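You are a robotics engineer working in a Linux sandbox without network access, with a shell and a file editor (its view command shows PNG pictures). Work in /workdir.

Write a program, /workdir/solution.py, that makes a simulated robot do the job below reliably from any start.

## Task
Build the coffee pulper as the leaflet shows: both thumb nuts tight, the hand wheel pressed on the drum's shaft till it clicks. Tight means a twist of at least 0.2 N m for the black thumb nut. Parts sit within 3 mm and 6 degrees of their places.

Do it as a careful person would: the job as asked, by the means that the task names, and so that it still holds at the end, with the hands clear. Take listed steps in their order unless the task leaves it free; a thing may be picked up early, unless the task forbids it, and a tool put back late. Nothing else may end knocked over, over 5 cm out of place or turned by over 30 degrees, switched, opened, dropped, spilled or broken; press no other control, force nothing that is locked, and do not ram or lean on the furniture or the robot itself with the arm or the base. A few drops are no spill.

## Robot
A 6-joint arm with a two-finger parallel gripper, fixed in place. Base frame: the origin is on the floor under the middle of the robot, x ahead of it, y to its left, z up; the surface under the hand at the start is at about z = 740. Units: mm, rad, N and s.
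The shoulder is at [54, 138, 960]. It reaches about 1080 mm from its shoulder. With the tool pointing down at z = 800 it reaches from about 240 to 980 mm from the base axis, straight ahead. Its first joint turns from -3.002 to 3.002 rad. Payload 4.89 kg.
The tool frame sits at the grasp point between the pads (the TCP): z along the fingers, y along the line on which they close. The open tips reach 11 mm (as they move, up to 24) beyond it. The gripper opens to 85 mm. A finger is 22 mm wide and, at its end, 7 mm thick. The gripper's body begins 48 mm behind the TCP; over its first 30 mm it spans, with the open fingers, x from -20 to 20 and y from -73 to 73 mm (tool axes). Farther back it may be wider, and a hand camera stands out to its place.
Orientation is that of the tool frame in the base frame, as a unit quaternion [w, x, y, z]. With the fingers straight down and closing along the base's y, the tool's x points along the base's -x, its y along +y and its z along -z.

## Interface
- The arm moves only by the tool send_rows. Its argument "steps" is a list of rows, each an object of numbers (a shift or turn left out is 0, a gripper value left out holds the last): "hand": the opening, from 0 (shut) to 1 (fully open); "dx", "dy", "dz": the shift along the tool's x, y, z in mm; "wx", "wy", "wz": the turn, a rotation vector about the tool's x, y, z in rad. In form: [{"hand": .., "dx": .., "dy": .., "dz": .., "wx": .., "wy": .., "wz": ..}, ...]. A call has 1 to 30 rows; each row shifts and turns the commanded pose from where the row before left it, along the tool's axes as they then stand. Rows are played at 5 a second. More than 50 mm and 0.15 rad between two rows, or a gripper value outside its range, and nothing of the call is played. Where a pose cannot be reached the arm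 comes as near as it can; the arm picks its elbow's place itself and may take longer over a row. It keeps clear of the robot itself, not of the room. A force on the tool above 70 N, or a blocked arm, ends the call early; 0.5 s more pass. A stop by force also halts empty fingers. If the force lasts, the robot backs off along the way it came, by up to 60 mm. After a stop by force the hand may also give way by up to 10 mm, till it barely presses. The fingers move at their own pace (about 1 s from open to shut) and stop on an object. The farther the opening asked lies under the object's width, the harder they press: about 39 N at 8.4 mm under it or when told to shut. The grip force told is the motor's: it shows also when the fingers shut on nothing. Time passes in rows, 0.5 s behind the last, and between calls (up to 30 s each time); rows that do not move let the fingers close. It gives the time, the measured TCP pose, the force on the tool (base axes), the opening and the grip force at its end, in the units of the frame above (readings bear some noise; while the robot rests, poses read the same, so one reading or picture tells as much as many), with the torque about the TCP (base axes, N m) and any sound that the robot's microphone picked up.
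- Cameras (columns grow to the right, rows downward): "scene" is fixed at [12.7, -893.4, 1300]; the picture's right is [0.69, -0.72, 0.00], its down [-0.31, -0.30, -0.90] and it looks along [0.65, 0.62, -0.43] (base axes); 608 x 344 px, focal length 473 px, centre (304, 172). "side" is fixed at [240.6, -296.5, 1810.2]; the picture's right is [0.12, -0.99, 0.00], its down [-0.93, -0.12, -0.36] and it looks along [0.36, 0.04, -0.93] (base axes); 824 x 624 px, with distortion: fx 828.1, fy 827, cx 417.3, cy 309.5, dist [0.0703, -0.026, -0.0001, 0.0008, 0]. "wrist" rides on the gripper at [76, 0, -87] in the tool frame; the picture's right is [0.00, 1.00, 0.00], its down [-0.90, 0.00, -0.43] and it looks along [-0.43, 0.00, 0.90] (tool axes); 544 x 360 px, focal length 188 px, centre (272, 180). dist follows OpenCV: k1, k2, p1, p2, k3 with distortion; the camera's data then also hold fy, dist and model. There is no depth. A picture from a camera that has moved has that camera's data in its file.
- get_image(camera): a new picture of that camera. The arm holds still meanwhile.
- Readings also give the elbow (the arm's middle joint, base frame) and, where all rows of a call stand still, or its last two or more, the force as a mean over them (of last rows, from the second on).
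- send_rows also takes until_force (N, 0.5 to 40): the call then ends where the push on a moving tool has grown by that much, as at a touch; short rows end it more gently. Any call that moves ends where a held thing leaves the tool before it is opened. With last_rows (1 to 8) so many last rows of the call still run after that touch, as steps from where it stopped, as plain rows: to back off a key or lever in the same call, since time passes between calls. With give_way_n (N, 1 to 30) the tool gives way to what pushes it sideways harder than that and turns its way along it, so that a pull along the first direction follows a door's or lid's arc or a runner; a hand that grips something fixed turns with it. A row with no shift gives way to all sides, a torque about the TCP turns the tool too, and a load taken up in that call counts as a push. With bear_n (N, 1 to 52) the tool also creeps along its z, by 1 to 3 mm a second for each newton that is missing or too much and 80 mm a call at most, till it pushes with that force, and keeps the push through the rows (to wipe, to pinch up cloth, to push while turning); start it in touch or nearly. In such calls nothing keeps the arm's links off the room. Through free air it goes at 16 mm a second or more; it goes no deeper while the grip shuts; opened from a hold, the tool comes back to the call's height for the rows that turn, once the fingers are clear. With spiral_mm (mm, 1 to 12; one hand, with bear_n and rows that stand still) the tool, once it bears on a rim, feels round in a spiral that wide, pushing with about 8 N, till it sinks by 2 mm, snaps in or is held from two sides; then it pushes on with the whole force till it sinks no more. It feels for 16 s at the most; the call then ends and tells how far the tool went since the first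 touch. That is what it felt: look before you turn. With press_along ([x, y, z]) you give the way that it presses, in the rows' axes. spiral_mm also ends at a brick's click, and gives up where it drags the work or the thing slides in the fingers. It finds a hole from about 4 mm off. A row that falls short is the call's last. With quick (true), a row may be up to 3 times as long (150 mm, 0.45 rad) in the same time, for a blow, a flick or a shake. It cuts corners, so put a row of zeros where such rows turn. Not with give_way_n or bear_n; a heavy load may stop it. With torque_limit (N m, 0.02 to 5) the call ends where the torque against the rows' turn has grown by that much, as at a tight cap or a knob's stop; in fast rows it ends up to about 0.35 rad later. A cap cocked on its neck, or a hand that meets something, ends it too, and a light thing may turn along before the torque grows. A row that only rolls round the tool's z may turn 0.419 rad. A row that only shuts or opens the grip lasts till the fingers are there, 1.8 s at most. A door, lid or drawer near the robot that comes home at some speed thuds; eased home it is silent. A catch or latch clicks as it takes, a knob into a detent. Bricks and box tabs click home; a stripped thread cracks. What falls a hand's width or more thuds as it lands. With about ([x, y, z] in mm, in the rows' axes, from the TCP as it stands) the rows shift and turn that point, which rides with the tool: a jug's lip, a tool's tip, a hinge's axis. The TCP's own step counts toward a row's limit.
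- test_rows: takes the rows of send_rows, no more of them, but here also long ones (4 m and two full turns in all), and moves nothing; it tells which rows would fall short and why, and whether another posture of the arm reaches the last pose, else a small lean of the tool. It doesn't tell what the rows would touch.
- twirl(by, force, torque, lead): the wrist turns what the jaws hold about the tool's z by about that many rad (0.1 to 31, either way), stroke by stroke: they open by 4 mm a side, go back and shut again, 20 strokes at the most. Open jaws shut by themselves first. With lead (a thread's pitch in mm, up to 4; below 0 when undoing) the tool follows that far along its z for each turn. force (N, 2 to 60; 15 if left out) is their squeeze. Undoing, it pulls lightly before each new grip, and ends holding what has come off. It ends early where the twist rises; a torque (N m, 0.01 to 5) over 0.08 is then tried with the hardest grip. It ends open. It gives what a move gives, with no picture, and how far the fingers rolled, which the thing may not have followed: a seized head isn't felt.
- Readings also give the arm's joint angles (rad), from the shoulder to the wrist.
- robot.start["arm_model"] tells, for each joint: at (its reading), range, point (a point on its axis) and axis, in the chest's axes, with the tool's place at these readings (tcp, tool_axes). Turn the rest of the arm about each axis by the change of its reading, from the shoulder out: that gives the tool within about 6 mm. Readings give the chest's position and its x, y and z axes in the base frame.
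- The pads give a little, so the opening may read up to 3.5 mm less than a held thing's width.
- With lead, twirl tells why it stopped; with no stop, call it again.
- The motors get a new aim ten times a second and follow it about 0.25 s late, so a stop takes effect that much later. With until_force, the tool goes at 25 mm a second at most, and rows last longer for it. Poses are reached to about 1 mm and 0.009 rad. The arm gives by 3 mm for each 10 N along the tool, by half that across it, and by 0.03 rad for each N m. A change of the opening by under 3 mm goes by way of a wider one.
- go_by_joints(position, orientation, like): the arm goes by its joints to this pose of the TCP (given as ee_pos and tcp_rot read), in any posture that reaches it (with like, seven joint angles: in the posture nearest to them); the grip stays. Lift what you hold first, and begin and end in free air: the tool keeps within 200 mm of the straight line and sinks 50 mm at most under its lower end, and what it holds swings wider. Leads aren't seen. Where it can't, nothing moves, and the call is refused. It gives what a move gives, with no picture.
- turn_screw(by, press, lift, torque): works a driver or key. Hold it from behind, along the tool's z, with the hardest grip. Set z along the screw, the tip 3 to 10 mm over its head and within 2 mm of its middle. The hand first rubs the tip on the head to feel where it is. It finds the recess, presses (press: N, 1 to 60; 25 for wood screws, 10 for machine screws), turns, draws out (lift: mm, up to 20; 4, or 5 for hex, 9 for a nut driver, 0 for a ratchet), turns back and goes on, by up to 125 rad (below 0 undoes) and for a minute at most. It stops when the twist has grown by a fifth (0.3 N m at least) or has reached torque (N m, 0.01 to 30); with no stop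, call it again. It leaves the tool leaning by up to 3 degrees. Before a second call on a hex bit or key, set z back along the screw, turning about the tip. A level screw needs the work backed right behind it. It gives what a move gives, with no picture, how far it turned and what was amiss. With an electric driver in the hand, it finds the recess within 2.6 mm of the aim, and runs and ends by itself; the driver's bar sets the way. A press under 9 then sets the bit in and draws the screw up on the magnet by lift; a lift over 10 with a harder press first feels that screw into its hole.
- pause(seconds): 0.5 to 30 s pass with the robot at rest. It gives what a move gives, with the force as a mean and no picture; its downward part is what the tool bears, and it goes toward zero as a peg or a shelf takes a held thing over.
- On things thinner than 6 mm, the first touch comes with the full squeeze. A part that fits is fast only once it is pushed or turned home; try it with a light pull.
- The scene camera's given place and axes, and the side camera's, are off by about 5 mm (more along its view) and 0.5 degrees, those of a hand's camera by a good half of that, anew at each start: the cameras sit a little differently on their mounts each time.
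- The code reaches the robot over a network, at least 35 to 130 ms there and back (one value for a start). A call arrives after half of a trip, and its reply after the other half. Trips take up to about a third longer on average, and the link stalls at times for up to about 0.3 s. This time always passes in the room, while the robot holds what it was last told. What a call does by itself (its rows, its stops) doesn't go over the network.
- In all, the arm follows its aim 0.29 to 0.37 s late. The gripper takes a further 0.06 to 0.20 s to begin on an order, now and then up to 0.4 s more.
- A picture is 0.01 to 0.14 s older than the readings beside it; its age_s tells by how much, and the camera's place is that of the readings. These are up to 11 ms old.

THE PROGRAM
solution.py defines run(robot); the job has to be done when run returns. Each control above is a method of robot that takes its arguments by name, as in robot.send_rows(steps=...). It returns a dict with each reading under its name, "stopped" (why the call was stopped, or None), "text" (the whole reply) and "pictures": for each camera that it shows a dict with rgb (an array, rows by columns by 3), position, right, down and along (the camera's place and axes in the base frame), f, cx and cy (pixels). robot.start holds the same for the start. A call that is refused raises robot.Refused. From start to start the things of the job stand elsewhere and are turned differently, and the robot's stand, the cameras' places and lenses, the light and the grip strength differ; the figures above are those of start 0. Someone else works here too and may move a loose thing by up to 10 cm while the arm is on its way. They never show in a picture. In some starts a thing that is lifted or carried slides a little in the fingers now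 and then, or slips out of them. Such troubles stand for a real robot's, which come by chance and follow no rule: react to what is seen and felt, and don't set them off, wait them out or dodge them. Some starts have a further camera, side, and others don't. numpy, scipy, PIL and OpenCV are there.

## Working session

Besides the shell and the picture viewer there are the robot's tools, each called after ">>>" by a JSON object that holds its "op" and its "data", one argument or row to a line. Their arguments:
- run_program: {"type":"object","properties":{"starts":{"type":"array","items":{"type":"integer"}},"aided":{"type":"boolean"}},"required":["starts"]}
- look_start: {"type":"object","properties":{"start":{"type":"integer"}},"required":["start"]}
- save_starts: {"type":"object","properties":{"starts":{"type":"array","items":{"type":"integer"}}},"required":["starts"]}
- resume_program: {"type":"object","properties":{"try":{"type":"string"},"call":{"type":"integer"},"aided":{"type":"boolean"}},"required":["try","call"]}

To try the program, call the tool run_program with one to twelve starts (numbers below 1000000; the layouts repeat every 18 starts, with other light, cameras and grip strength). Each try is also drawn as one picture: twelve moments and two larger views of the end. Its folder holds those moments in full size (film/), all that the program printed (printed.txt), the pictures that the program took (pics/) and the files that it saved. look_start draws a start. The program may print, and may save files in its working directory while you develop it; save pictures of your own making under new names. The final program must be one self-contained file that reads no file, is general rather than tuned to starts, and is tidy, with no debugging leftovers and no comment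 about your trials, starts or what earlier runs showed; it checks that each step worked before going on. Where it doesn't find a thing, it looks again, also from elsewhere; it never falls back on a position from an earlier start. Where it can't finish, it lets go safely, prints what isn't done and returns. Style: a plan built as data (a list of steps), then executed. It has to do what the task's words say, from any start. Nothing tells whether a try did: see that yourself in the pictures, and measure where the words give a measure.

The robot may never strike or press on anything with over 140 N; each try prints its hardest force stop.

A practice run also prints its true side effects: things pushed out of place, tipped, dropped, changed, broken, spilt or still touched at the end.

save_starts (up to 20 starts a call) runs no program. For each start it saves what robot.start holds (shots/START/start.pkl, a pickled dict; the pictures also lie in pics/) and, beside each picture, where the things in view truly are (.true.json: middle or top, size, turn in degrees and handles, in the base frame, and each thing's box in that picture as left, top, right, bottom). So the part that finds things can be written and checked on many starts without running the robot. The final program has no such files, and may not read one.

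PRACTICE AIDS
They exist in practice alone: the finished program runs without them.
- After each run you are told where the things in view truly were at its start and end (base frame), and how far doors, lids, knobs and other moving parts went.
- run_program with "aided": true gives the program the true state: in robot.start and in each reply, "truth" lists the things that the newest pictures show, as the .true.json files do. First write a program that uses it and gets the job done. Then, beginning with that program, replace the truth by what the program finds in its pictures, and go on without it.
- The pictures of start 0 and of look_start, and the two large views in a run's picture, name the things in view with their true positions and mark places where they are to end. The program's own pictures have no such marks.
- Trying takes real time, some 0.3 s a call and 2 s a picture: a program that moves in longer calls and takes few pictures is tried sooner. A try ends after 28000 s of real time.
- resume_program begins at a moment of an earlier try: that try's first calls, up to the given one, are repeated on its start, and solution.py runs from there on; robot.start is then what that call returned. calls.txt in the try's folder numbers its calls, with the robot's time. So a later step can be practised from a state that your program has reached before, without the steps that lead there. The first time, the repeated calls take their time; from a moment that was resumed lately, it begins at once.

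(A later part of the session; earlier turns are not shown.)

```bash
cd /workdir; cat src/f_job.py
```

```text
# ---------------------------------------------------------------- the plan

@dataclass(eq=False)
class Step:
    """One part of the leaflet. Poses and offsets count in the frame's axes: x along the drum, y to the back, z up.

    way: the offsets by which the part comes to its seat; all but the first lie just before a tight place.
    short: how far above its seat it is let go, the best first.
    perches: places on the pulper where it may lie while the hand takes it anew.
    """
    name: str
    kind: Kind
    seat: np.ndarray
    way: tuple
    short: tuple = (0,)
    screw: bool = False
    click: bool = False
    perches: tuple = ()


PLAN = [
    Step("the drum", DRUM, shift(0, 0, 74) @ turn(Y, 90), ((0, 0, 48), (0, 0, 38), (0, 0, 17)), short=(0, 6, 12, 18, 24, 32)),
    Step("the right bearing cap", CAP, shift(67, 0, 80), ((0, 0, 40), (0, 0, 28))),
    Step("the left bearing cap", CAP, shift(-67, 0, 80), ((0, 0, 40), (0, 0, 28))),
    Step("the right thumb nut", NUT, shift(67, 22, 92), ((0, 0, 22), (0, 0, 10)), short=(6,), screw=True),
    Step("the left thumb nut", NUT, shift(-67, 22, 92), ((0, 0, 22), (0, 0, 10)), short=(6,), screw=True),
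    Step("the breast plate", PLATE, shift(0, -39.5, 32), ((0, 0, 68), (0, 0, 53))),
    Step("the bean chute", CHUTE, shift(0, -66.3, 9), ((0, -5, 35), (0, -4, 12), (0, 0, 9.5))),
    Step("the hopper", HOPPER, shift(0, 0, 104), ((0, 0, 32), (0, 0, 18))),
    Step("the hand wheel", WHEEL, shift(86, 0, 74) @ turn(Y, 90), ((36, 0, 0), (25, 0, 0)), click=True,
         perches=(shift(30, -15, 162), shift(-30, -15, 162), shift(0, -40, 162), shift(0, 8, 162),
                  *(shift(x, y, 172) @ turn(X, 180) for x in (-15, 15) for y in (-40, 9.5)))),
]

NUT_TORQUE = 0.3
NUT_PITCH = 1.0
SCREW_GRASP = Grasp(NUT, shift(z=15.5 + tip_reach(26)) @ DOWN, 26)
MOVES_PER_STEP = 14
SURVEY_Z = 1045.0
# Reach and bearing (against the frame's) of the survey's pictures; a further survey takes the other set.
SURVEYS = ([(450, a) for a in (25, -25)] + [(590, a) for a in (-27, -9, 9, 27)] + [(800, a) for a in (27, 9, -9, -27)],
           [(720, a) for a in (-38, -19, 0, 19, 38)] + [(480, a) for a in (36, 12, -12, -36)])
# Views of a point: distance, side, behind, yaw and lean. The camera's mount is measured on the frame from the first set.
CALIBRATION = ((230, 0.3, 0.12, -75, 0), (260, -0.3, 0.12, -40, 30), (200, 0, 0.12, 0, 0),
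               (260, 0.3, 0.12, 40, 30), (230, -0.3, 0.12, 75, 0), (300, 0, 0.12, 0, -15))
ALL_SIDES = tuple((200, 0, 0.3, yaw, 15) for yaw in (-160, -110, -55, 0, 55, 110, 160))


# ---------------------------------------------------------------- the job

class Job:
    def __init__(self, robot):
        self.robot, self.arm, self.vision = robot, Arm(robot), Vision()
        self.bench = Bench(self.arm.kin)
        self.frame = Thing(FRAME, np.eye(4))
        self.seated = {}
        self.part = self.grasp = self.marks = self.dropped = None
        self.decoys, self.doubts = [], 0
        self.bare = np.zeros((0, 3))
        self.surveys = itertools.cycle(SURVEYS)

    # ------------------------------------------------------------ moving and looking

    def travel(self, T):
        """Goes to a pose by a clear way, anew if the arm falls short, and makes up for what it is off at the end."""
        arm = self.arm
        for _ in range(3):
            rows = self.bench.route(arm.aim, T, self.grasp.width if self.grasp else arm.opening, self.grasp)
            stop = arm.follow(rows + [T, T])
            if not stop and gap(arm.at, T)[0] > 2.5:
                stop = arm.follow([T] * 3)
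                arm.aim = pose(arm.at[:3, 3], arm.aim[:3, :3])
                stop = stop or arm.line([T], 4)
            self.check_grip()
            if not stop:
                return
            if stop != FELL_SHORT:
                raise Mishap(stop)
        raise NoWay(FELL_SHORT)

    def check_grip(self):
        if self.grasp and self.arm.width < 0.6 * self.grasp.width:
            self.dropped, self.part.score, self.part.awkward = self.part, 0.0, True
            self.let_go(levelled(self.grasp.part_at(self.arm.at), TABLE_Z).pose)
            raise Mishap("it has slipped out of the fingers")

    def let_go(self, T):
        self.arm.grip(opening_for(self.grasp.width, RELEASE_SPARE))
        self.part.pose, self.grasp = T, None
        self.bench.things.insert(0, self.part)

    def release(self, T):
        self.let_go(T)
        self.arm.line([self.arm.aim @ shift(z=-BACK)], 5, until_force=12)

    def look(self):
        """A picture from where the hand is. What the hand holds is checked for a slide, then masked out."""
        arm, grasp = self.arm, self.grasp
        view = self.robot.get_image(camera="wrist")["pictures"]["wrist"], arm.at, arm.width, self.vision.mount
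        picture = Picture(*view)
        if not grasp:
            return picture
        pads = arm.at @ shift(z=tip_reach(grasp.width) - 6)
        T = self.vision.slid(grasp.part_at(arm.at), pads, picture, self.marks)
        if T is not None:
            self.grasp = Grasp(grasp.kind, inv(T) @ arm.at, grasp.width)
        self.marks = self.marks or self.vision.marks(self.grasp.part_at(arm.at), pads, picture)
        return Picture(*view, self.grasp.part_at(arm.at))

    def look_at(self, target, *view):
        self.travel(self.bench.viewpoint(target, self.arm.width, self.grasp, *view))
        return self.look()

    def near_side(self, target):
        return 1 if turn(Z, self.bench.bearing(target))[:3, 1] @ (self.arm.at[:3, 3] - target) > 0 else -1

    def looks(self, target, views, needed):
        """Pictures of a point from those views that the arm can reach."""
        pictures = []
        for view in views:
            with contextlib.suppress(NoWay):
                pictures.append(self.look_at(target, *view))
        if len(pictures) < needed:
            raise NoWay("there are too few places to look from")
        return pictures

    def look_around(self, target, distance):
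        side = 0.45 * self.near_side(target)
        return self.looks(target, ((distance, side, 0.38), (distance, -side, 0.38), (distance, 0, -0.05)), 2)

    def look_from_all_sides(self, part):
        """Pictures round a part. While its pose is unknown, the hand keeps above wherever it may have landed."""
        target, floor = np.maximum(part.middle, (-np.inf, -np.inf, TABLE_Z + 30)), self.bench.cruise_floor
        if not part.score:
            tops = [apply(thing.pose, thing.kind.shape.corners)[:, 2].max() for thing in self.pulper()]
            self.bench.cruise_floor = max(tops) + part.kind.shape.radius
        try:
            return self.looks(target, ALL_SIDES, 0)
        finally:
            self.bench.cruise_floor = floor

    def pulper(self):
        return [self.frame, *self.seated.values()]

    def move_frame(self, T):
        """Gives the frame, and what sits on it, a new pose. Returns the change."""
        change = T @ inv(self.frame.pose)
        for thing in self.pulper():
            thing.pose = change @ thing.pose
        return change

    def check_frame(self, pictures):
        seen = self.vision.fit(self.frame, pictures, self.bench.others(self.frame), NUDGED)
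        if seen.points > 80 and seen.score < 0.18 or gap(seen.pose, self.frame.pose)[0] > 5:
            raise Mishap("the frame has moved")
        return self.move_frame(seen.pose)

    # ------------------------------------------------------------ finding things

    def bearings(self):
        """Where the frame may be: toward the largest patch of its blue in each first picture, then all round the front."""
        for data in self.robot.start["pictures"].values():
            blue = (self.vision.tinted(log_colours(np.asarray(data["rgb"])), BLUE) > 0.35).astype(np.uint8)
            _, _, stats, centres = cv2.connectedComponentsWithStats(cv2.erode(blue, np.ones((3, 3))))
            for u, v in centres[1:][np.argsort(-stats[1:, cv2.CC_STAT_AREA])[:1]]:
                ray = np.array([u - data["cx"], v - data["cy"]]) @ [data["right"], data["down"]] / data["f"] + data["along"]
                point = data["position"] + ray * (TABLE_Z + 50 - data["position"][2]) / min(ray[2], -0.01)
                if 300 < np.linalg.norm((point - self.arm.kin.base[:3, 3])[:2]) < 1000:
                    yield self.bench.bearing(point)
        yield from (self.bench.bearing(self.arm.at[:3, 3]), 0, 50, -50)

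    def scan(self, bearing):
        """Pictures of the table round a bearing, and the frame as it shows in them."""
        pictures = []
        for reach, angle in next(self.surveys):
            with contextlib.suppress(NoWay):
                self.travel(pose((*self.arm.kin.base[:2, 3], SURVEY_Z)) @ turn(Z, bearing + angle) @ shift(reach) @ DOWN)
                pictures.append(self.look())
        if len(pictures) < 3:
            raise NoWay("there are too few places to look from")
        self.vision.balance(pictures)
        middle = apply(self.arm.kin.base @ turn(Z, bearing), (660, 0, 0))
        return pictures, self.vision.locate(FRAME, pictures, [], middle, 360)

    def begin(self):
        """Finds the frame, measures the camera's mount on it, and finds everything else."""
        self.vision, self.bench = Vision(), Bench(self.arm.kin)
        for bearing in self.bearings():
            pictures, frame = self.scan(bearing)
            self.frame = self.vision.judge(self.vision.calibrate(frame, pictures), pictures, [], LEVEL)
            if self.frame.score > LIKELY:
                break
        else:
            raise Mishap("the frame is nowhere to be seen")
        self.bench.things = [self.frame, self.vision.locate(LEAFLET, pictures, [self.frame], self.frame.middle, 520)]
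        self.bench.cruise_floor = TABLE_Z + 80
        close = self.looks(self.frame.middle, CALIBRATION, 4)
        self.frame.pose = self.vision.calibrate(self.frame, pictures + close).pose
        self.check_frame(close[-2:])
        self.take_stock(pictures)
        self.bench.cruise_floor = TABLE_Z + 50

    def survey(self):
        pictures, frame = self.scan(self.bench.bearing(self.frame.middle))
        known = self.vision.judge(self.frame, pictures, list(self.seated.values()), LEVEL)
        if max(known.score, frame.score) < 0.6 * LIKELY:
            raise Mishap("the frame is nowhere to be seen")
        self.move_frame(max(known, frame, key=lambda thing: thing.score).pose)
        self.take_stock(pictures)

    def take_stock(self, pictures):
        """Maps the table, confirms what is known and searches for the rest, the large things first."""
        self.bare = self.vision.map_table(pictures, self.frame.middle)
        things, parts = self.pulper(), [step.kind for step in PLAN if step not in self.seated]
        wanted = [LEAFLET, BOARD, BOARD, *sorted(parts, key=lambda kind: -kind.shape.radius)]
        for thing in [thing for thing in self.bench.things if thing not in things]:
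            seen = thing if thing.awkward else self.vision.resolve(thing, pictures, self.bench.others(thing))
            if seen.score > 1.4 * LIKELY and thing.kind in wanted:
                things.append(seen)
                wanted.remove(thing.kind)
        for kind in wanted:
            decoys = [decoy for decoy in self.decoys if decoy.kind is kind and decoy.score < self.least(kind)]
            thing = self.vision.locate(kind, pictures, things + decoys, self.frame.middle, 520)
            if thing.score > 0.8 * self.least(kind) or kind is LEAFLET:
                things.append(self.headed(thing, things))
            elif kind.pinches:
                self.decoys = []
        self.bench.things = things

    def least(self, kind):
        """The score that a kind has to reach. Each search in vain eases it, for the part may only be hard to see."""
        return kind.least * max(0.93 ** self.doubts, 0.75)

    def headed(self, found, others):
        """The plate's faces look alike, so it keeps the heading that it had; at first that of the drum beside it."""
        headings = [thing.pose[:3, 0] for thing in self.bench.things if thing.kind is PLATE]
        headings += [thing.pose[:3, 2] for thing in others if thing.kind is DRUM]
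        if found.kind is PLATE and headings and headings[0] @ found.pose[:3, 0] < 0:
            found.pose = found.pose @ turn(Z, 180)
        return found

    def inspect(self, part):
        """Looks at a loose part from close by, and from all sides if that leaves doubt. Forgets it if it is not there."""
        others, pictures = self.bench.others(part), []
        with contextlib.suppress(NoWay):
            for _ in range(0 if part.awkward else 3):
                target = part.middle
                pictures = self.look_around(target, 150 + part.kind.shape.radius)
                seen = self.match(part, pictures, others)
                if seen.score < 1.2 * LIKELY:
                    break
                part.pose, part.score = seen.pose, seen.score
                if np.linalg.norm(part.middle - target) < 30:
                    if seen.score > self.least(part.kind) + 0.09:
                        return self.refresh_neighbours(part, pictures)
                    break
        pictures += self.look_from_all_sides(part)
        seen = Thing(part.kind, part.pose)
        if len(pictures) > 2:
            seen, tumbled = self.match(part, pictures, others), self.vision.locate_tumbled(part, pictures, others)
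            seen = self.headed(tumbled, others) if tumbled.score > seen.score + 0.04 else seen
        if seen.score < self.least(part.kind) * (0.85 if np.linalg.norm(seen.middle - self.frame.middle) < 120 else 1):
            self.bench.things.remove(part)
            self.decoys.append(Thing(part.kind, part.pose, seen.score))
            self.doubts += 1
            raise Mishap("it is not where it was")
        part.pose, part.score, part.awkward = seen.pose, seen.score, True
        self.refresh_neighbours(part, pictures)

    def match(self, part, pictures, others):
        """A part as the pictures show it at its place, or at rest nearby if that is clearly better."""
        seen = self.vision.resolve(part, pictures, others)
        found = self.vision.locate(part.kind, pictures, others, part.middle, 130)
        return self.headed(found if found.score > seen.score + 0.04 else seen, others)

    def refresh_neighbours(self, part, pictures):
        for thing in self.bench.others(part):
            near = thing.kind.shape.least_depth(apply(inv(thing.pose), [part.middle]), 100) < 100
            if near and thing not in self.pulper():
                seen = self.vision.resolve(thing, pictures, self.bench.others(thing))
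                if seen.score > SURE:
                    thing.pose = seen.pose

    def loose(self):
        return [thing for thing in self.bench.things if thing.kind.pinches and thing not in self.seated.values()]

    # ------------------------------------------------------------ choosing a move
< truncated lines 290-300 >
...np.isfinite(merit).any():
            spots.append(self.bare[merit.argmax()])
            merit[np.linalg.norm(self.bare - spots[-1], axis=1) < 150] = -np.inf
        return [pose(spot) @ turn(Z, yaw) @ rest
                for rest in part.kind.rests for spot in spots for yaw in distinct_yaws(part.kind, rest)[::5]]

    def perch_poses(self, part, step):
        poses = [self.frame.pose @ perch @ turn(Z, yaw) for perch in step.perches for yaw in range(0, 360, 30)]
        return [T for T in poses if all(clearance(part.kind.shape, shift(z=3) @ T, other.kind.shape, other.pose) > 2
                                        for other in self.seated.values())]

    def distance_to_seat(self, part, step):
        return np.linalg.norm(part.middle - apply(self.frame.pose @ step.seat, part.kind.shape.middle))

    def way_out(self, part):
        """The offset by which a tumbled part comes free: as nearly straight up as its neighbours allow."""
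        def merit(offset):
            rooms = [min(clearance(part.kind.shape, pose(share * offset) @ part.pose, other.kind.shape, other.pose, 10)
                         for other in self.bench.others(part)) for share in (0.12, 0.25, 0.4, 0.6, 0.8, 1)]
            return np.minimum(rooms, 0.5).sum() + 0.1 * rooms[-1] + offset[2] / 20

        ways = unit(list(itertools.product((0, -1, 1), (0, -1, 1), (0.15, 1, 3)))) @ self.frame.pose[:3, :3].T
        return [max(40 * ways, key=merit)]

    def choose(self, part, step):
        """The part's next move, and whether that brings it to its seat; None if there is no way."""
        F = self.frame.pose
        way = step.way @ F[:3, :3].T
        usual = way if self.distance_to_seat(part, step) < 25 else LIFT
        source = Site(self.bench, part, part.pose, self.way_out(part) if part.awkward else usual)
        rests = lru_cache(lambda: [Site(self.bench, part, T) for T in self.rest_poses(part) + self.perch_poses(part, step)])
        for short in step.short:
            goal = Site(self.bench, part, F @ shift(z=short) @ step.seat, way, RELEASE_SPARE)
            move = link(goal, goal) and first_move(source, goal, rests)
            if move:
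                return move, move.target is goal
        return None

    def make_room(self, part, step):
        """Moves away a loose neighbour that keeps the fingers from the part, or else pushes the part into the open."""
        for other in sorted(self.loose(), key=lambda thing: np.linalg.norm(thing.middle - part.middle))[1:3]:
            if np.linalg.norm(other.middle - part.middle) > 250:
                break
            self.bench.things.remove(other)
            helps = self.choose(part, step)
            self.bench.things.append(other)
            if helps:
                self.inspect(other)
                source = Site(self.bench, other, other.pose)
                upright = [T for T in self.rest_poses(other) if T[2, 2] > 0.99 or other.kind is DRUM]
                moves = [link(source, Site(self.bench, other, T)) for T in upright]
                if any(moves):
                    move = min(filter(None, moves), key=lambda move: move.cost)
                    self.pick(other, move)
                    return self.set_down(move.end)
        self.nudge(part)

    def nudge(self, part):
        """Pushes a part along with the shut fingers."""
        arm, push = self.arm, self.bench.best_push(part, self.bare)
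        if not push:
            raise Mishap("there is no way to grasp it")
        start, offset = push
        arm.opening = 0
        self.travel(start @ shift(z=-BACK))
        if not arm.line([start], 3, until_force=6):
            arm.settle(start)
            arm.line([pose(offset) @ arm.aim], 3, until_force=12)
            part.pose = pose(arm.at[:3, 3] - start[:3, 3]) @ part.pose
        arm.line([pose(-5 * unit(offset)) @ arm.aim, pose(-5 * unit(offset)) @ arm.aim @ shift(z=-BACK)], 5, until_force=12)
        part.score, part.awkward = 0.0, True
        self.inspect(part)

    # ------------------------------------------------------------ picking and placing

    def pick(self, part, move):
        """Takes a part up. The grasp counts as a miss till the part has come free."""
        arm, grasp = self.arm, move.grasp
        part.pose, arm.opening = move.start, opening_for(grasp.width, PICK_SPARE)
        self.bench.misses.append(part.pose @ grasp.tool)
        self.travel(part.pose @ grasp.tool @ shift(z=-BACK))
        seen = self.vision.fit(part, [self.look()], self.bench.others(part), NUDGED, (5, 4, 3, 2, 1.5, 1))
        if seen.points > 30 and seen.score < 0.45 * part.score or np.linalg.norm(seen.middle - part.middle) > 3:
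            raise Mishap("it has been moved")
        T = seen.pose @ grasp.tool
        blocked = arm.line([T @ shift(z=-12)], 4, until_force=8)
        if not blocked:
            arm.settle(T @ shift(z=-12))
            blocked = arm.line([arm.aim @ shift(z=12)], 2.5, until_force=6) and gap(arm.at, T)[0] > 2
        if not blocked:
            arm.grip(0)
        if blocked or abs(arm.width - grasp.width) > 2.5:
            arm.grip(opening_for(grasp.width, PICK_SPARE))
            arm.line([arm.aim @ shift(z=-BACK)], 5, until_force=12)
            raise Mishap("the fingers did not get hold of it")
        miss = apply(inv(T), arm.at[:3, 3])
        self.part, self.grasp = part, Grasp(part.kind, grasp.tool @ shift(miss[0], 0, miss[2]), grasp.width)
        self.marks, self.decoys, self.doubts, part.awkward = None, [], 0, False
        self.bench.things.remove(part)
        self.look()
        stop = arm.line([pose(offset) @ arm.aim for offset in move.source.way[::-1]], 4, until_force=18)
        self.check_grip()
        if stop:
            self.release(seen.pose)
            raise Mishap("it does not come free")
        self.bench.misses.pop()

    def stops(self, T, way):
        """The tool's poses along a way to a pose of the part, checked for the part as it is held now."""
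        site = Site(self.bench, self.part, T, way, RELEASE_SPARE, [self.grasp], strict=False)
        site.check(0, 0)
        if np.isinf(site.costs[0, 0]):
            raise Mishap("it does not lie well in the fingers")
        return [pose(offset) @ T @ self.grasp.tool for offset in way]

    def set_down(self, T):
        """Lowers the held part till it rests at a pose, and lets go."""
        self.travel(self.stops(T, LIFT)[0])
        self.look()
        start = self.stops(T, LIFT)[0]
        self.arm.line([start, shift(z=-LIFT[0][2] - 5) @ start], 2.5, until_force=4)
        self.check_grip()
        self.release(T)

    def fit_in(self, T, way, step):
        """Brings the held part to its seat, and lets go."""
        arm = self.arm
        pictures = [self.look_at(self.frame.middle, 220, 0.7 * self.near_side(self.frame.middle))]
        T = self.check_frame(pictures) @ T
        self.travel(self.stops(T, way)[0])
        for _ in range(3):
            T = self.check_frame(pictures + [self.look()]) @ T
            stops, pictures = self.stops(T, way), []
            if self.push_home(T, stops, way[-1], step.click):
                return self.release(T)
            arm.line([U for U in stops[::-1] if (U - arm.at)[:3, 3] @ way[-1] > 0], 3, until_force=15)
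            self.check_grip()
        raise Mishap("it does not go in")

    def push_home(self, T, stops, last, click):
        """Feels the part along its way, and round in a spiral where it is held up. Returns whether it has arrived."""
        arm, out = self.arm, unit(last)
        arm.heard = ""

        def left():
            return (self.grasp.part_at(arm.at).middle - apply(T, self.part.kind.shape.middle)) @ out

        def clicked():
            return "snap" in arm.heard or "click" in arm.heard

        held_up = arm.line(stops[:1], 2.5, until_force=7)
        for here, there in zip(stops, stops[1:] + [pose(-5 * out) @ T @ self.grasp.tool]):
            if not held_up:
                arm.settle(here, inv(self.grasp.tool)[:3, 3])
                held_up = arm.line([there @ inv(here) @ arm.aim], 2, until_force=7)
        self.check_grip()
        if left() > 2 and not clicked():
            arm.follow([arm.aim] * 2, bear_n=8, spiral_mm=4, press_along=list(-out @ arm.aim[:3, :3]))
            self.check_grip()
        if click and left() < 6 and not clicked():
            arm.line([pose(-10 * out) @ arm.aim], 1, until_force=10)
        return clicked() if click else left() < max(3.5, 0.2 * last @ out)

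    def lay_aside(self):
        """Sets what the hand holds down on the bare table, else where it came from, else on what is right below."""
        for lift, strict in ((0, True), (0, False), (5, False), (12, False)):
            poses = self.rest_poses(self.part) + [self.part.pose] * (not strict)
            sites = [Site(self.bench, self.part, shift(z=lift) @ T, grasps=[self.grasp], strict=strict) for T in poses]
            moves = [move for site in sites for move in [link(site, site)] if move]
            for move in sorted(moves, key=lambda move: move.cost - 2 * move.end[2, 2])[:3]:
                with contextlib.suppress(Mishap):
                    self.set_down(move.end)
                if not self.grasp:
                    return
        self.arm.line([shift(z=TABLE_Z - self.arm.aim[2, 3]) @ self.arm.aim], 4, until_force=4)
        self.release(self.grasp.part_at(self.arm.at).pose)

    def screw_down(self, nut, step):
        """Turns a nut that sits on its stud till it is tight."""
        arm, T = self.arm, self.frame.pose @ shift(z=step.short[0]) @ step.seat
        site = Site(self.bench, nut, T, grasps=[SCREW_GRASP])
        move = link(site, site)
        if not move:
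            raise Mishap("the hand cannot get over the nut")
        tool, arm.opening = move.end @ SCREW_GRASP.tool, opening_for(SCREW_GRASP.width, PICK_SPARE)
        self.travel(tool @ shift(z=-BACK))
        arm.line([tool], 4, until_force=8)
        arm.settle(tool)
        tight = any("torque" in (arm.twirl(by=31, force=15, torque=NUT_TORQUE, lead=NUT_PITCH) or "") for _ in range(5))
        arm.line([arm.aim @ shift(z=-BACK)], 5, until_force=12)
        if not tight:
            raise Mishap("the nut does not get tight")
        nut.pose = self.frame.pose @ step.seat

    # ------------------------------------------------------------ the steps

    def sits(self, part, step, pictures):
        """Whether pictures show a part in its seat. It takes the pose that they show."""
        others, seat = self.bench.others(part), Thing(part.kind, self.frame.pose @ step.seat)
        close = self.vision.judge(seat, pictures, others, SEATED, (2, 1.5, 1))
        loose = self.vision.judge(seat, pictures, others, LOOSE)
        seen = close if close.score > 0.75 * loose.score else loose
        off, angle = misfit(part.kind, seen.pose, seat.pose)
        good = seen.score > 1.1 * LIKELY and off < 2.5 and angle < 5
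        part.pose = seat.pose if good else seen.pose
        return good

    def carry(self, part, step):
        """Makes a part's next move. Returns whether that has brought it to its seat."""
        choice = self.choose(part, step)
        if not choice:
            self.make_room(part, step)
            return False
        move, last = choice
        self.pick(part, move)
        if last:
            self.fit_in(move.end, move.target.way, step)
            part.pose = self.frame.pose @ step.seat
        else:
            self.set_down(move.end)
        return last

    def advance(self, step):
        """Makes one move for a step, and checks the step if that was its last."""
        parts = [thing for thing in self.loose() if thing.kind is step.kind]
        if not parts:
            parts = [Thing(step.kind, self.frame.pose @ pose(FRAME.shape.middle - step.kind.shape.middle), awkward=True)]
            self.bench.things += parts
        part = min(parts, key=lambda thing: self.distance_to_seat(thing, step))
        self.inspect(part)
        there = self.distance_to_seat(part, step) < (8 if step.screw else 2) and not step.click
        if there or self.carry(part, step):
            if step.screw:
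                self.screw_down(part, step)
            pictures = self.look_around(part.middle, 200)
            self.check_frame(pictures)
            if not self.sits(part, step, pictures) and not step.click:
                raise Mishap("it does not sit right")
            self.seated[step] = part

    def back_off(self):
        """Feels its way to where the hand has room."""
        arm = self.arm

        def room(T):
            return self.bench.room(T, arm.width, self.bench.things, self.grasp)

        def merit(T):
            rooms = [room(U) for U in blend(arm.aim, T, 6)]
            return min(rooms) + 0.2 * rooms[-1]

        for _ in range(3):
            if room(arm.aim) < 10:
                ways = [pose(BACK * unit(way)) @ arm.aim for way in itertools.product((0, -1, 1), (0, -1, 1), (1, 0)) if any(way)]
                arm.line([max([arm.aim @ shift(z=-BACK)] * (not self.grasp) + ways, key=merit)], 4, until_force=15)
                self.check_grip()

    def recover(self):
        """Draws the hand back and empties it, and looks for a dropped part where it fell."""
        self.back_off()
        if self.grasp:
            self.lay_aside()
        part, self.dropped = self.dropped, None
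        if part:
            self.inspect(part)

    def do(self, step):
        """Works at a step till it is done, looking over the whole table after each mishap. Returns whether it is done."""
        upset = False
        for _ in range(MOVES_PER_STEP):
            try:
                if upset:
                    self.recover()
                    self.survey()
                upset = False
                self.advance(step)
            except (Mishap, self.robot.Refused) as mishap:
                print(f"{step.name}: {mishap}")
                upset = True
            if step in self.seated:
                return True
        return False

    def finish(self):
        """Leaves the hand empty and clear of everything."""
        self.dropped = None
        self.recover()
        self.travel(self.bench.climb(self.arm.aim, SURVEY_Z)[-1])

    def persist(self, name, action):
        """Tries an action till it passes without a mishap, three times at most. Returns whether it did."""
        for _ in range(3):
            try:
                action()
                return True
            except (Mishap, self.robot.Refused) as mishap:
                print(f"{name}: {mishap}")
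        return False


def run(robot):
    job = Job(robot)
    if job.persist("the first look", job.begin):
        for step in PLAN:
            if not job.do(step):
                break
            print(f"{step.name}: in place")
    job.persist("clearing the hand", job.finish)
    left = [step.name for step in PLAN if step not in job.seated]
    print("Not done: " + ", ".join(left) if left else "The pulper is built.")
```

```bash
cd /workdir; cat src/e_plan.py
```

```text
# ---------------------------------------------------------------- planning

LINK_RADIUS = 52.0
CRUISE_ROOM = 20.0
OVERLAP = 2.5
BACK = 45.0
LIFT = ((0, 0, 30),)
PICK_SPARE, RELEASE_SPARE = 10, 6


class Mishap(Exception):
    """Something did not go as planned; the step may be tried again."""


class NoWay(Mishap):
    """The arm cannot get to where it should go."""


def opening_for(width, spare):
    return round(min(width + spare, FULL_OPEN))


@dataclass(eq=False)
class Grasp:
    """The tool's pose in a part's frame."""
    kind: Kind
    tool: np.ndarray
    width: float
    cost: float = 0.0

    @cached_property
    def fits(self):
        """Whether the gripper gets to this hold without touching the part elsewhere."""
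        stations = [(2, 0, 0.5)] + [(PICK_SPARE, back, 1.5) for back in (0, 15, 30, BACK)]
        hands = ((gripper(opening_for(self.width, spare)), self.tool @ shift(z=-back), least) for spare, back, least in stations)
        return all(clearance(hand, T, self.kind.shape, np.eye(4), 2) > least for hand, T, least in hands)

    def part_at(self, tool):
        return Thing(self.kind, tool @ inv(self.tool))


@lru_cache(maxsize=None)
def all_grasps(kind):
    grasps = []
    for pinch in kind.pinches:
        for lean, bite, slide, flip in itertools.product(pinch.leans, pinch.bites, pinch.slides, (1, -1)):
            c, s = math.cos(math.radians(lean)), math.sin(math.radians(lean))
            approach, closing = c * pinch.approach + s * np.cross(pinch.closing, pinch.approach), flip * pinch.closing
            # Where the pads' middle line enters and leaves the patch.
            ends = np.sort([(np.array([-1, 1]) * max(half, 3) - start) / (rate or 1e-9)
                            for half, start, rate in zip(pinch.patch, (slide * c, -slide * s), (s, c))])
            enters, leaves = ends[:, 0].max(), ends[:, 1].min()
            if leaves - enters < 5:
                continue
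            side = c * np.cross(pinch.closing, pinch.approach) - s * pinch.approach
            axes = np.stack([np.cross(closing, approach), closing, approach], 1)
            tool = pose(pinch.centre + slide * side, axes) @ shift(z=enters + bite - tip_reach(pinch.width))
            cost = pinch.cost + max((10 - bite) / 4, (bite - 12) / 10, 0) + abs(slide) / 15 + 0.5 * abs(s)
            grasps.append(Grasp(kind, tool, pinch.width, cost))
    return grasps


class Bench:
    """The things on the table, the tool poses at which a grasp has missed, and the ways that the arm can take."""

    def __init__(self, kin):
        self.kin = kin
        self.things = []
        self.misses = []
        self.cruise_floor = TABLE_Z + 265

    def others(self, thing):
        return [other for other in self.things if other is not thing]

    def room(self, T, width, things, held=None, floor=TABLE_Z, limit=CRUISE_ROOM):
        """How far the arm, the gripper and a held part keep from the things and the floor; negative out of reach."""
        q = self.kin.joints(T)
        if np.isnan(q).any():
            return -math.inf
        knots = np.vstack([self.kin.chain(q)[1], apply(T, (0, 0, -200))])
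        links = np.linspace(knots[:-1], knots[1:], 8).reshape(-1, 3)
        bodies = [(gripper(round(width)), T)] + ([(held.kind.shape, T @ inv(held.tool))] if held else [])
        lowest = min(apply(U, shape.corners)[:, 2].min() for shape, U in bodies)
        room = min(limit, links[:, 2].min() - LINK_RADIUS - TABLE_Z, lowest - floor)
        for thing in things:
            if room > -OVERLAP:
                other, far = thing.kind.shape, room + thing.kind.berth
                room = min(other.least_depth(apply(inv(thing.pose), links), LINK_RADIUS + far) - LINK_RADIUS,
                           *(clearance(shape, U, other, thing.pose, far) for shape, U in bodies)) - thing.kind.berth
        return room

    def climb(self, T, z, slant=0):
        """T and the rows that lift it to a height, drawn in toward the robot where the arm would have to stretch."""
        inward, rows = unit((self.kin.base - T)[:3, 3] * (1, 1, 0)), [T]
        while rows[-1][2, 3] < z - 0.1:
            rise = min(z - rows[-1][2, 3], 25) * (Z + slant * (len(rows) < 4))
            ways = (pose(step * inward + rise) @ rows[-1] for step in (0, 5, 10, 15))
            rows.append(next((U for U in ways if self.kin.joints(U)[2] > 0.2), None))
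            if rows[-1] is None:
                return rows[:-1]
        return rows

    def route(self, A, B, width, held):
        """The rows of the lowest clear way from A to B: up, across and down. Up and down slant where they must."""
        def clear(rows, least, floor):
            halves = (T for a, b in zip(rows, rows[1:]) for T in blend(a, b, 2))
            return all(self.room(T, width, self.things, held, floor, least + 1) > least for T in halves)

        def way_up(T, z, least, slants):
            least = min(self.room(T, width, self.things, held) - 1.5, least)
            return next((rows for slant in slants for rows in [self.climb(T, z, slant)] if clear(rows, least, TABLE_Z)), None)

        aslant = [*circle(0, Z, 0.4, 8)[0], *circle(0, Z, 1, 8)[0]]
        for least, slants in ((10, [0]), (10, [0] + aslant), (3, [0] + aslant)) if self.kin.reaches(np.array([A, B]), 0) else ():
            for rise in (0, 25, 50, 80, 120, 170, 230, 300):
                up, down = (way_up(T, min(A[2, 3], B[2, 3]) + rise, least, slants) for T in (A, B))
                if not up or not down:
                    break
                over = [up[-1]] + self.kin.sweep(up[-1], down[-1])
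                if clear(over, CRUISE_ROOM - 1, self.cruise_floor):
                    return up[1:] + over + down[::-1]
        raise NoWay("there is no clear way for the arm")

    def bearing(self, point):
        return heading(point - self.kin.base[:3, 3])

    def viewpoint(self, target, width, held, distance, side=0.0, behind=0.12, yaw=0.0, lean=0.0):
        """A clear tool pose that shows a point from about a distance, the camera standing aside and behind by shares of it."""
        choices = itertools.product((0, 20, 35, 50), (0, 40, 80, 140, 220), (0, 30, -30, 60, -60))
        for more_lean, farther, more_yaw in sorted(choices, key=lambda c: c[0] / 20 + c[1] / 60 + abs(c[2]) / 30):
            far = distance + farther
            T = pose(target) @ turn(Z, self.bearing(target) + yaw + more_yaw) @ turn(Y, -lean - more_lean) @ DOWN
            T = T @ shift(behind * far - 76, side * far, 87 - far)
            if self.kin.reaches(T) and self.room(T, width, self.things, held, self.cruise_floor) >= CRUISE_ROOM:
                return T
        raise NoWay("there is no place to look from")

    def best_push(self, part, bare):
        """The pose of the shut hand and the level offset by which it best pushes a part into the open, or None."""
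        shape, others, pushes = part.kind.shape, self.others(part), []
        skin, body = apply(part.pose, shape.skin), apply(part.pose, shape.core).mean(0)

        def part_room(offset):
            return min(clearance(shape, pose(offset) @ part.pose, other.kind.shape, other.pose, 60) for other in others)

        now = part_room(0 * Z)
        lines = [axis * (1, 1, 0) for axis in [*part.pose[:3, :3].T, *circle(0, Z, 1, 12)[0][:6]] if abs(axis[2]) < 0.7]
        for way in unit([sign * line for line in lines for sign in (1, -1)]):
            rooms = [part_room(far * way) for far in range(10, 121, 10)]
            for count in range(3, len(rooms) + 1):
                end = body + 10 * count * way
                if min(rooms[:count]) > min(now, 0) - 1 and np.linalg.norm((bare - end)[:, :2], axis=1).min(initial=np.inf) < 80:
                    pushes.append((min(rooms[count - 1], 40) - 1.5 * count, way, 10 * count))
        for _, way, far in sorted(pushes, key=lambda push: -push[0])[:40]:
            touched = skin[np.abs((skin - body) @ np.cross(Z, way)) < PAD_HALF]
            behind = ((touched - body) @ way).min()
            for lean, side, flip, lift in itertools.product((0, 20), (0, 25, -25, 45, -45), (0, 180), (2.5, 5, 12)):
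                axes = turn(Z, heading(way)) @ turn(Y, -lean) @ turn(X, side) @ DOWN @ turn(Z, 90 + flip) @ shift(z=-tip_reach(0))
                low = apply(axes, gripper(0).corners)[:, 2].min()
                start = pose((*(body + (behind - 13) * way)[:2], skin[:, 2].min() + lift - low)) @ axes
                rows = [pose(share * (far + 5) * way) @ start for share in np.linspace(0, 1, 8)]
                if (lift < np.ptp(touched[:, 2]) / 2 + 1 and self.kin.reaches(np.array(rows))
                        and all(self.room(start @ shift(z=-back), 0, self.things) > 1.5 for back in (0, BACK / 2, BACK))
                        and all(self.room(T, 0, others) > 1.5 for T in rows)):
                    return start, (far + 5) * way
        return None


class Site:
    """A pose at which a part is taken up or set down, and the offsets by which it comes there.

    It keeps the cost of each grasp at each twin of the pose. Collisions are worked out only for those that look best.
    A site that is not strict gives up the margins that a plan keeps for surprises.
    """

    def __init__(self, bench, part, T, way=LIFT, spare=PICK_SPARE, grasps=None, strict=True):
        self.bench, self.part, self.pose, self.way, self.spare, self.strict = bench, part, T, np.array(way, float), spare, strict
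        self.least, self.margin = (1.5, JOINT_MARGIN) if strict else (-OVERLAP, JOINT_MARGIN / 2)
        self.grasps = grasps or all_grasps(part.kind)
        self.poses = T @ np.array(part.kind.twins)
        tools = self.poses[:, None] @ np.array([grasp.tool for grasp in self.grasps])
        q, lean = bench.kin.joints(tools, self.margin), np.degrees(np.arccos(np.clip(-tools[..., 2, 2], -1, 1)))
        costs = (lean / 50) ** 2 + 0.08 * q[..., 5] ** 2 + (0.3 / q[..., 2]) ** 2 + [grasp.cost / 2 for grasp in self.grasps]
        for miss in bench.misses:
            M = inv(miss) @ tools
            costs += 2 * ((np.linalg.norm(M[..., :3, 3], axis=-1) < 10) & (np.abs(M[..., 1, 1]) > 0.93) & (M[..., 2, 2] > 0.93))
        body_height = tools[..., 2, 3] - 100 * tools[..., 2, 2]
        self.costs = np.where((lean < 105) & (body_height > TABLE_Z + 39) & ~np.isnan(costs), costs, np.inf)
        self.checked = np.zeros(costs.shape, bool)

    def check(self, twin, index):
        grasp = self.grasps[index]
        T, wide = self.poses[twin] @ grasp.tool, opening_for(grasp.width, self.spare)
        stations = [(T, wide, 0), (T, grasp.width, 0), (T @ shift(z=-BACK), wide, 3), (T @ shift(z=-BACK / 2), wide, 0),
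                    *((pose(offset) @ T, grasp.width, 0) for offset in (*self.way, self.way[-1] / 2))]
        elbow = self.bench.kin.joints(np.array([U for U, _, _ in stations]), self.margin)[:, 2].min()
        room = 12.0 if elbow > 0 and (not self.strict or grasp.fits) else -math.inf
        for U, width, extra in stations:
            if room > self.least:
                room = self.bench.room(U, width, self.bench.others(self.part), limit=room + extra) - extra
        self.costs[twin, index] += 4 / max(room, 1) - 1 / 3 + (0.2 / elbow) ** 2 if room > self.least else np.inf
        self.checked[twin, index] = True


@dataclass
class Move:
    grasp: Grasp
    start: np.ndarray
    end: np.ndarray
    source: Site
    target: Site
    cost: float


def link(source, target):
    """The cheapest way to carry a part from one site to another in one grasp, or None."""
    while True:
        totals = source.costs.min(0) + target.costs.min(0)
        index = totals.argmin()
        if np.isinf(totals[index]):
            return None
        twins = [site.costs[:, index].argmin() for site in (source, target)]
        unchecked = [(site, twin) for site, twin in zip((source, target), twins) if not site.checked[twin, index]]
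        if not unchecked:
            return Move(source.grasps[index], source.poses[twins[0]], target.poses[twins[1]], source, target, totals[index])
        site, twin = unchecked[-1]
        site.check(twin, index)


def first_move(source, goal, make_rests):
    """The first move toward the goal: straight there, or to a rest where the part can be taken anew; or None."""
    direct = link(source, goal)
    if direct and direct.cost < 10:
        return direct
    rests, onward = make_rests(), [(0.0, goal)]
    for _ in range(2):
        onward = [(cost + move.cost, rest) for rest in rests for cost, site in onward[:6] for move in [link(rest, site)] if move]
        onward.sort(key=lambda entry: entry[0])
        moves = [(cost + move.cost, move) for cost, rest in onward for move in [link(source, rest)] if move]
        if moves:
            cost, move = min(moves, key=lambda entry: entry[0])
            return direct if direct and direct.cost < cost + 2 else move
    return direct
```

```bash
cd /workdir; sed -n 286,304p src/f_job.py; wc -l runs/024_start231/calls.txt; grep -n -i -E "get_image" runs/024_start231/calls.txt | wc -l; head -5 runs/024_start231/calls.txt | cut -c1-300; cat dev/pl.py; cat dev/mc.py
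```

```text
    def loose(self):
        return [thing for thing in self.bench.things if thing.kind.pinches and thing not in self.seated.values()]

    # ------------------------------------------------------------ choosing a move

    def rest_poses(self, part):
        """Poses for a part on the two roomiest handy spots of the bare table."""
        room = np.full(len(self.bare), 170.0)
        for thing in self.bench.others(part):
            away = thing.kind.shape.depth(apply(inv(thing.pose), self.bare + 5 * Z))
            room = np.minimum(room, away + 70 * (thing.kind is BOARD))
        merit = room - 0.4 * np.abs(np.linalg.norm((self.bare - self.arm.kin.base[:3, 3])[:, :2], axis=1) - 520)
        merit[room < part.kind.shape.radius + 25] = -np.inf
        spots = []
        while len(spots) < 2 and np.isfinite(merit).any():
            spots.append(self.bare[merit.argmax()])
            merit[np.linalg.norm(self.bare - spots[-1], axis=1) < 150] = -np.inf
        return [pose(spot) @ turn(Z, yaw) @ rest
                for rest in part.kind.rests for spot in spots for yaw in distinct_yaws(part.kind, rest)[::5]]
823 runs/024_start231/calls.txt
232
1 2.6 s send_rows
2 2.6 s get_image
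3 6.2 s send_rows
4 7.7 s send_rows
5 8.6 s send_rows
exec(open('/workdir/dev/t5.py').read())
def world(lay):
    rb=R(); rb.start=pickle.load(open(f'/workdir/shots/{lay}/start.pkl','rb')); j=Job(rb)
    T=[true_thing(t) for t in TRUTH[lay] if t['name'].split()[-1] in KINDS]
    for t in T:
        if t.kind in (CAP,WHEEL,HOPPER) and abs(apply(t.pose,t.kind.shape.corners)[:,2].min()-749)>1.5: t.pose=shift(z=max(0,749-apply(t.pose,t.kind.shape.corners)[:,2].min()) if apply(t.pose,t.kind.shape.corners)[:,2].min()>741.5 else 0)@t.pose
    j.frame=[t for t in T if t.kind is FRAME][0]; j.bench.things=T; j.bench.cruise_floor=TABLE_Z+50
    b=j.bench.bearing(j.frame.middle); leaf=[t for t in T if t.kind is LEAFLET][0]
    j.bare=np.array([apply(j.arm.kin.base*1@turn(Z,b+a),(d,0,0))*(1,1,0)+(0,0,740) for d in range(440,700,20) for a in range(-25,26,3)])
    return j
def step_through(j,step,verbose=True):
    out=[]
    for _ in range(4):
        part=min([t for t in j.loose() if t.kind is step.kind],key=lambda t:j.distance_to_seat(t,step))
        c=j.choose(part,step)
        if not c: out.append('NONE'); break
        m,last=c; b=j.bench; tag=f'{m.cost:.1f}'
        try:
            V=b.viewpoint(part.middle,85,None,150+part.kind.shape.radius,0,-0.05); part.pose=m.start; w=opening_for(m.grasp.width,PICK_SPARE)
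            b.route(V,m.start@m.grasp.tool@shift(z=-BACK),w,None); b.things.remove(part)
            A=pose(m.source.way[0])@m.start@m.grasp.tool; j.arm.at=A
            if last:
                V=b.viewpoint(j.frame.middle,m.grasp.width,m.grasp,220,0.7*j.near_side(j.frame.middle)); b.route(A,V,m.grasp.width,m.grasp); A=V
            b.route(A,pose(m.target.way[0])@m.end@m.grasp.tool,m.grasp.width,m.grasp)
            part.pose=m.end; b.things.append(part)
            b.route(m.end@m.grasp.tool@shift(z=-BACK),b.viewpoint(part.middle,85,None,200,0.45,0.38),opening_for(m.grasp.width,RELEASE_SPARE),None)
        except Mishap as e: tag+='!'+str(e)[12:]
        if part not in b.things: b.things.append(part)
        part.pose=m.end
        if last:
            sh=m.end[2,3]-(j.frame.pose@step.seat)[2,3]
            out.append(tag+(f'+{sh:.0f}' if step.kind is DRUM and sh>1 else '')); break
        out.append(tag+'>')
    part.pose=j.frame.pose@step.seat; j.seated[step]=part
    return ''.join(out)
if sys.argv[0].endswith('pl.py'):
  for lay in map(int,sys.argv[1].split(',')):
    j=world(lay); t0=time.time(); print(lay,' '.join(f'{s.kind.name[:2]} {step_through(j,s)}' for s in PLAN),f'{time.time()-t0:.0f}s',flush=True)
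exec(open('/workdir/dev/pl.py').read())
def scramble(j,rng):
    b=j.bench
    for t in [j.frame]+[t for t in b.things if t.kind in (CAP,NUT,WHEEL,HOPPER)]:
        for _ in range(60):
            d=rng.uniform(-1,1,2)*(35 if t is j.frame else 60)
            U=Thing(t.kind,shift(*d)@spin(rng.uniform(-np.pi,np.pi)*Z,t.middle)@t.pose)
            if t is j.frame:
                if all(clearance(t.kind.shape,U.pose,o.kind.shape,o.pose)>(3 if o.kind is BOARD else 15) for o in b.others(t)): t.pose=U.pose; break
                continue
            U=levelled(U,TABLE_Z)
            if any(clearance(t.kind.shape,U.pose,o.kind.shape,o.pose)<0 for o in b.things if o.kind is BOARD): U=levelled(U,BOARD_Z)
            if all(clearance(t.kind.shape,U.pose,o.kind.shape,o.pose)>15 for o in b.others(t) if o.kind is not BOARD) and np.linalg.norm(U.middle[:2]-(54,138))<1090: t.pose=U.pose; break
if sys.argv[0].endswith('mc.py'):
  for seed in range(int(sys.argv[1]),int(sys.argv[2])):
    j=world(seed%18); scramble(j,np.random.default_rng(seed)); t0=time.time(); v=j.frame.pose[:3,3]-j.arm.kin.base[:3,3]
    print(seed,seed%18,f'r{np.hypot(*v[:2]):.0f} y{(heading(j.frame.pose[:3,0])-heading(v)+180)%360-180:.0f}',' '.join(f'{s.kind.name[:2]} {step_through(j,s)}' for s in PLAN),f'{time.time()-t0:.0f}s',flush=True)
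```

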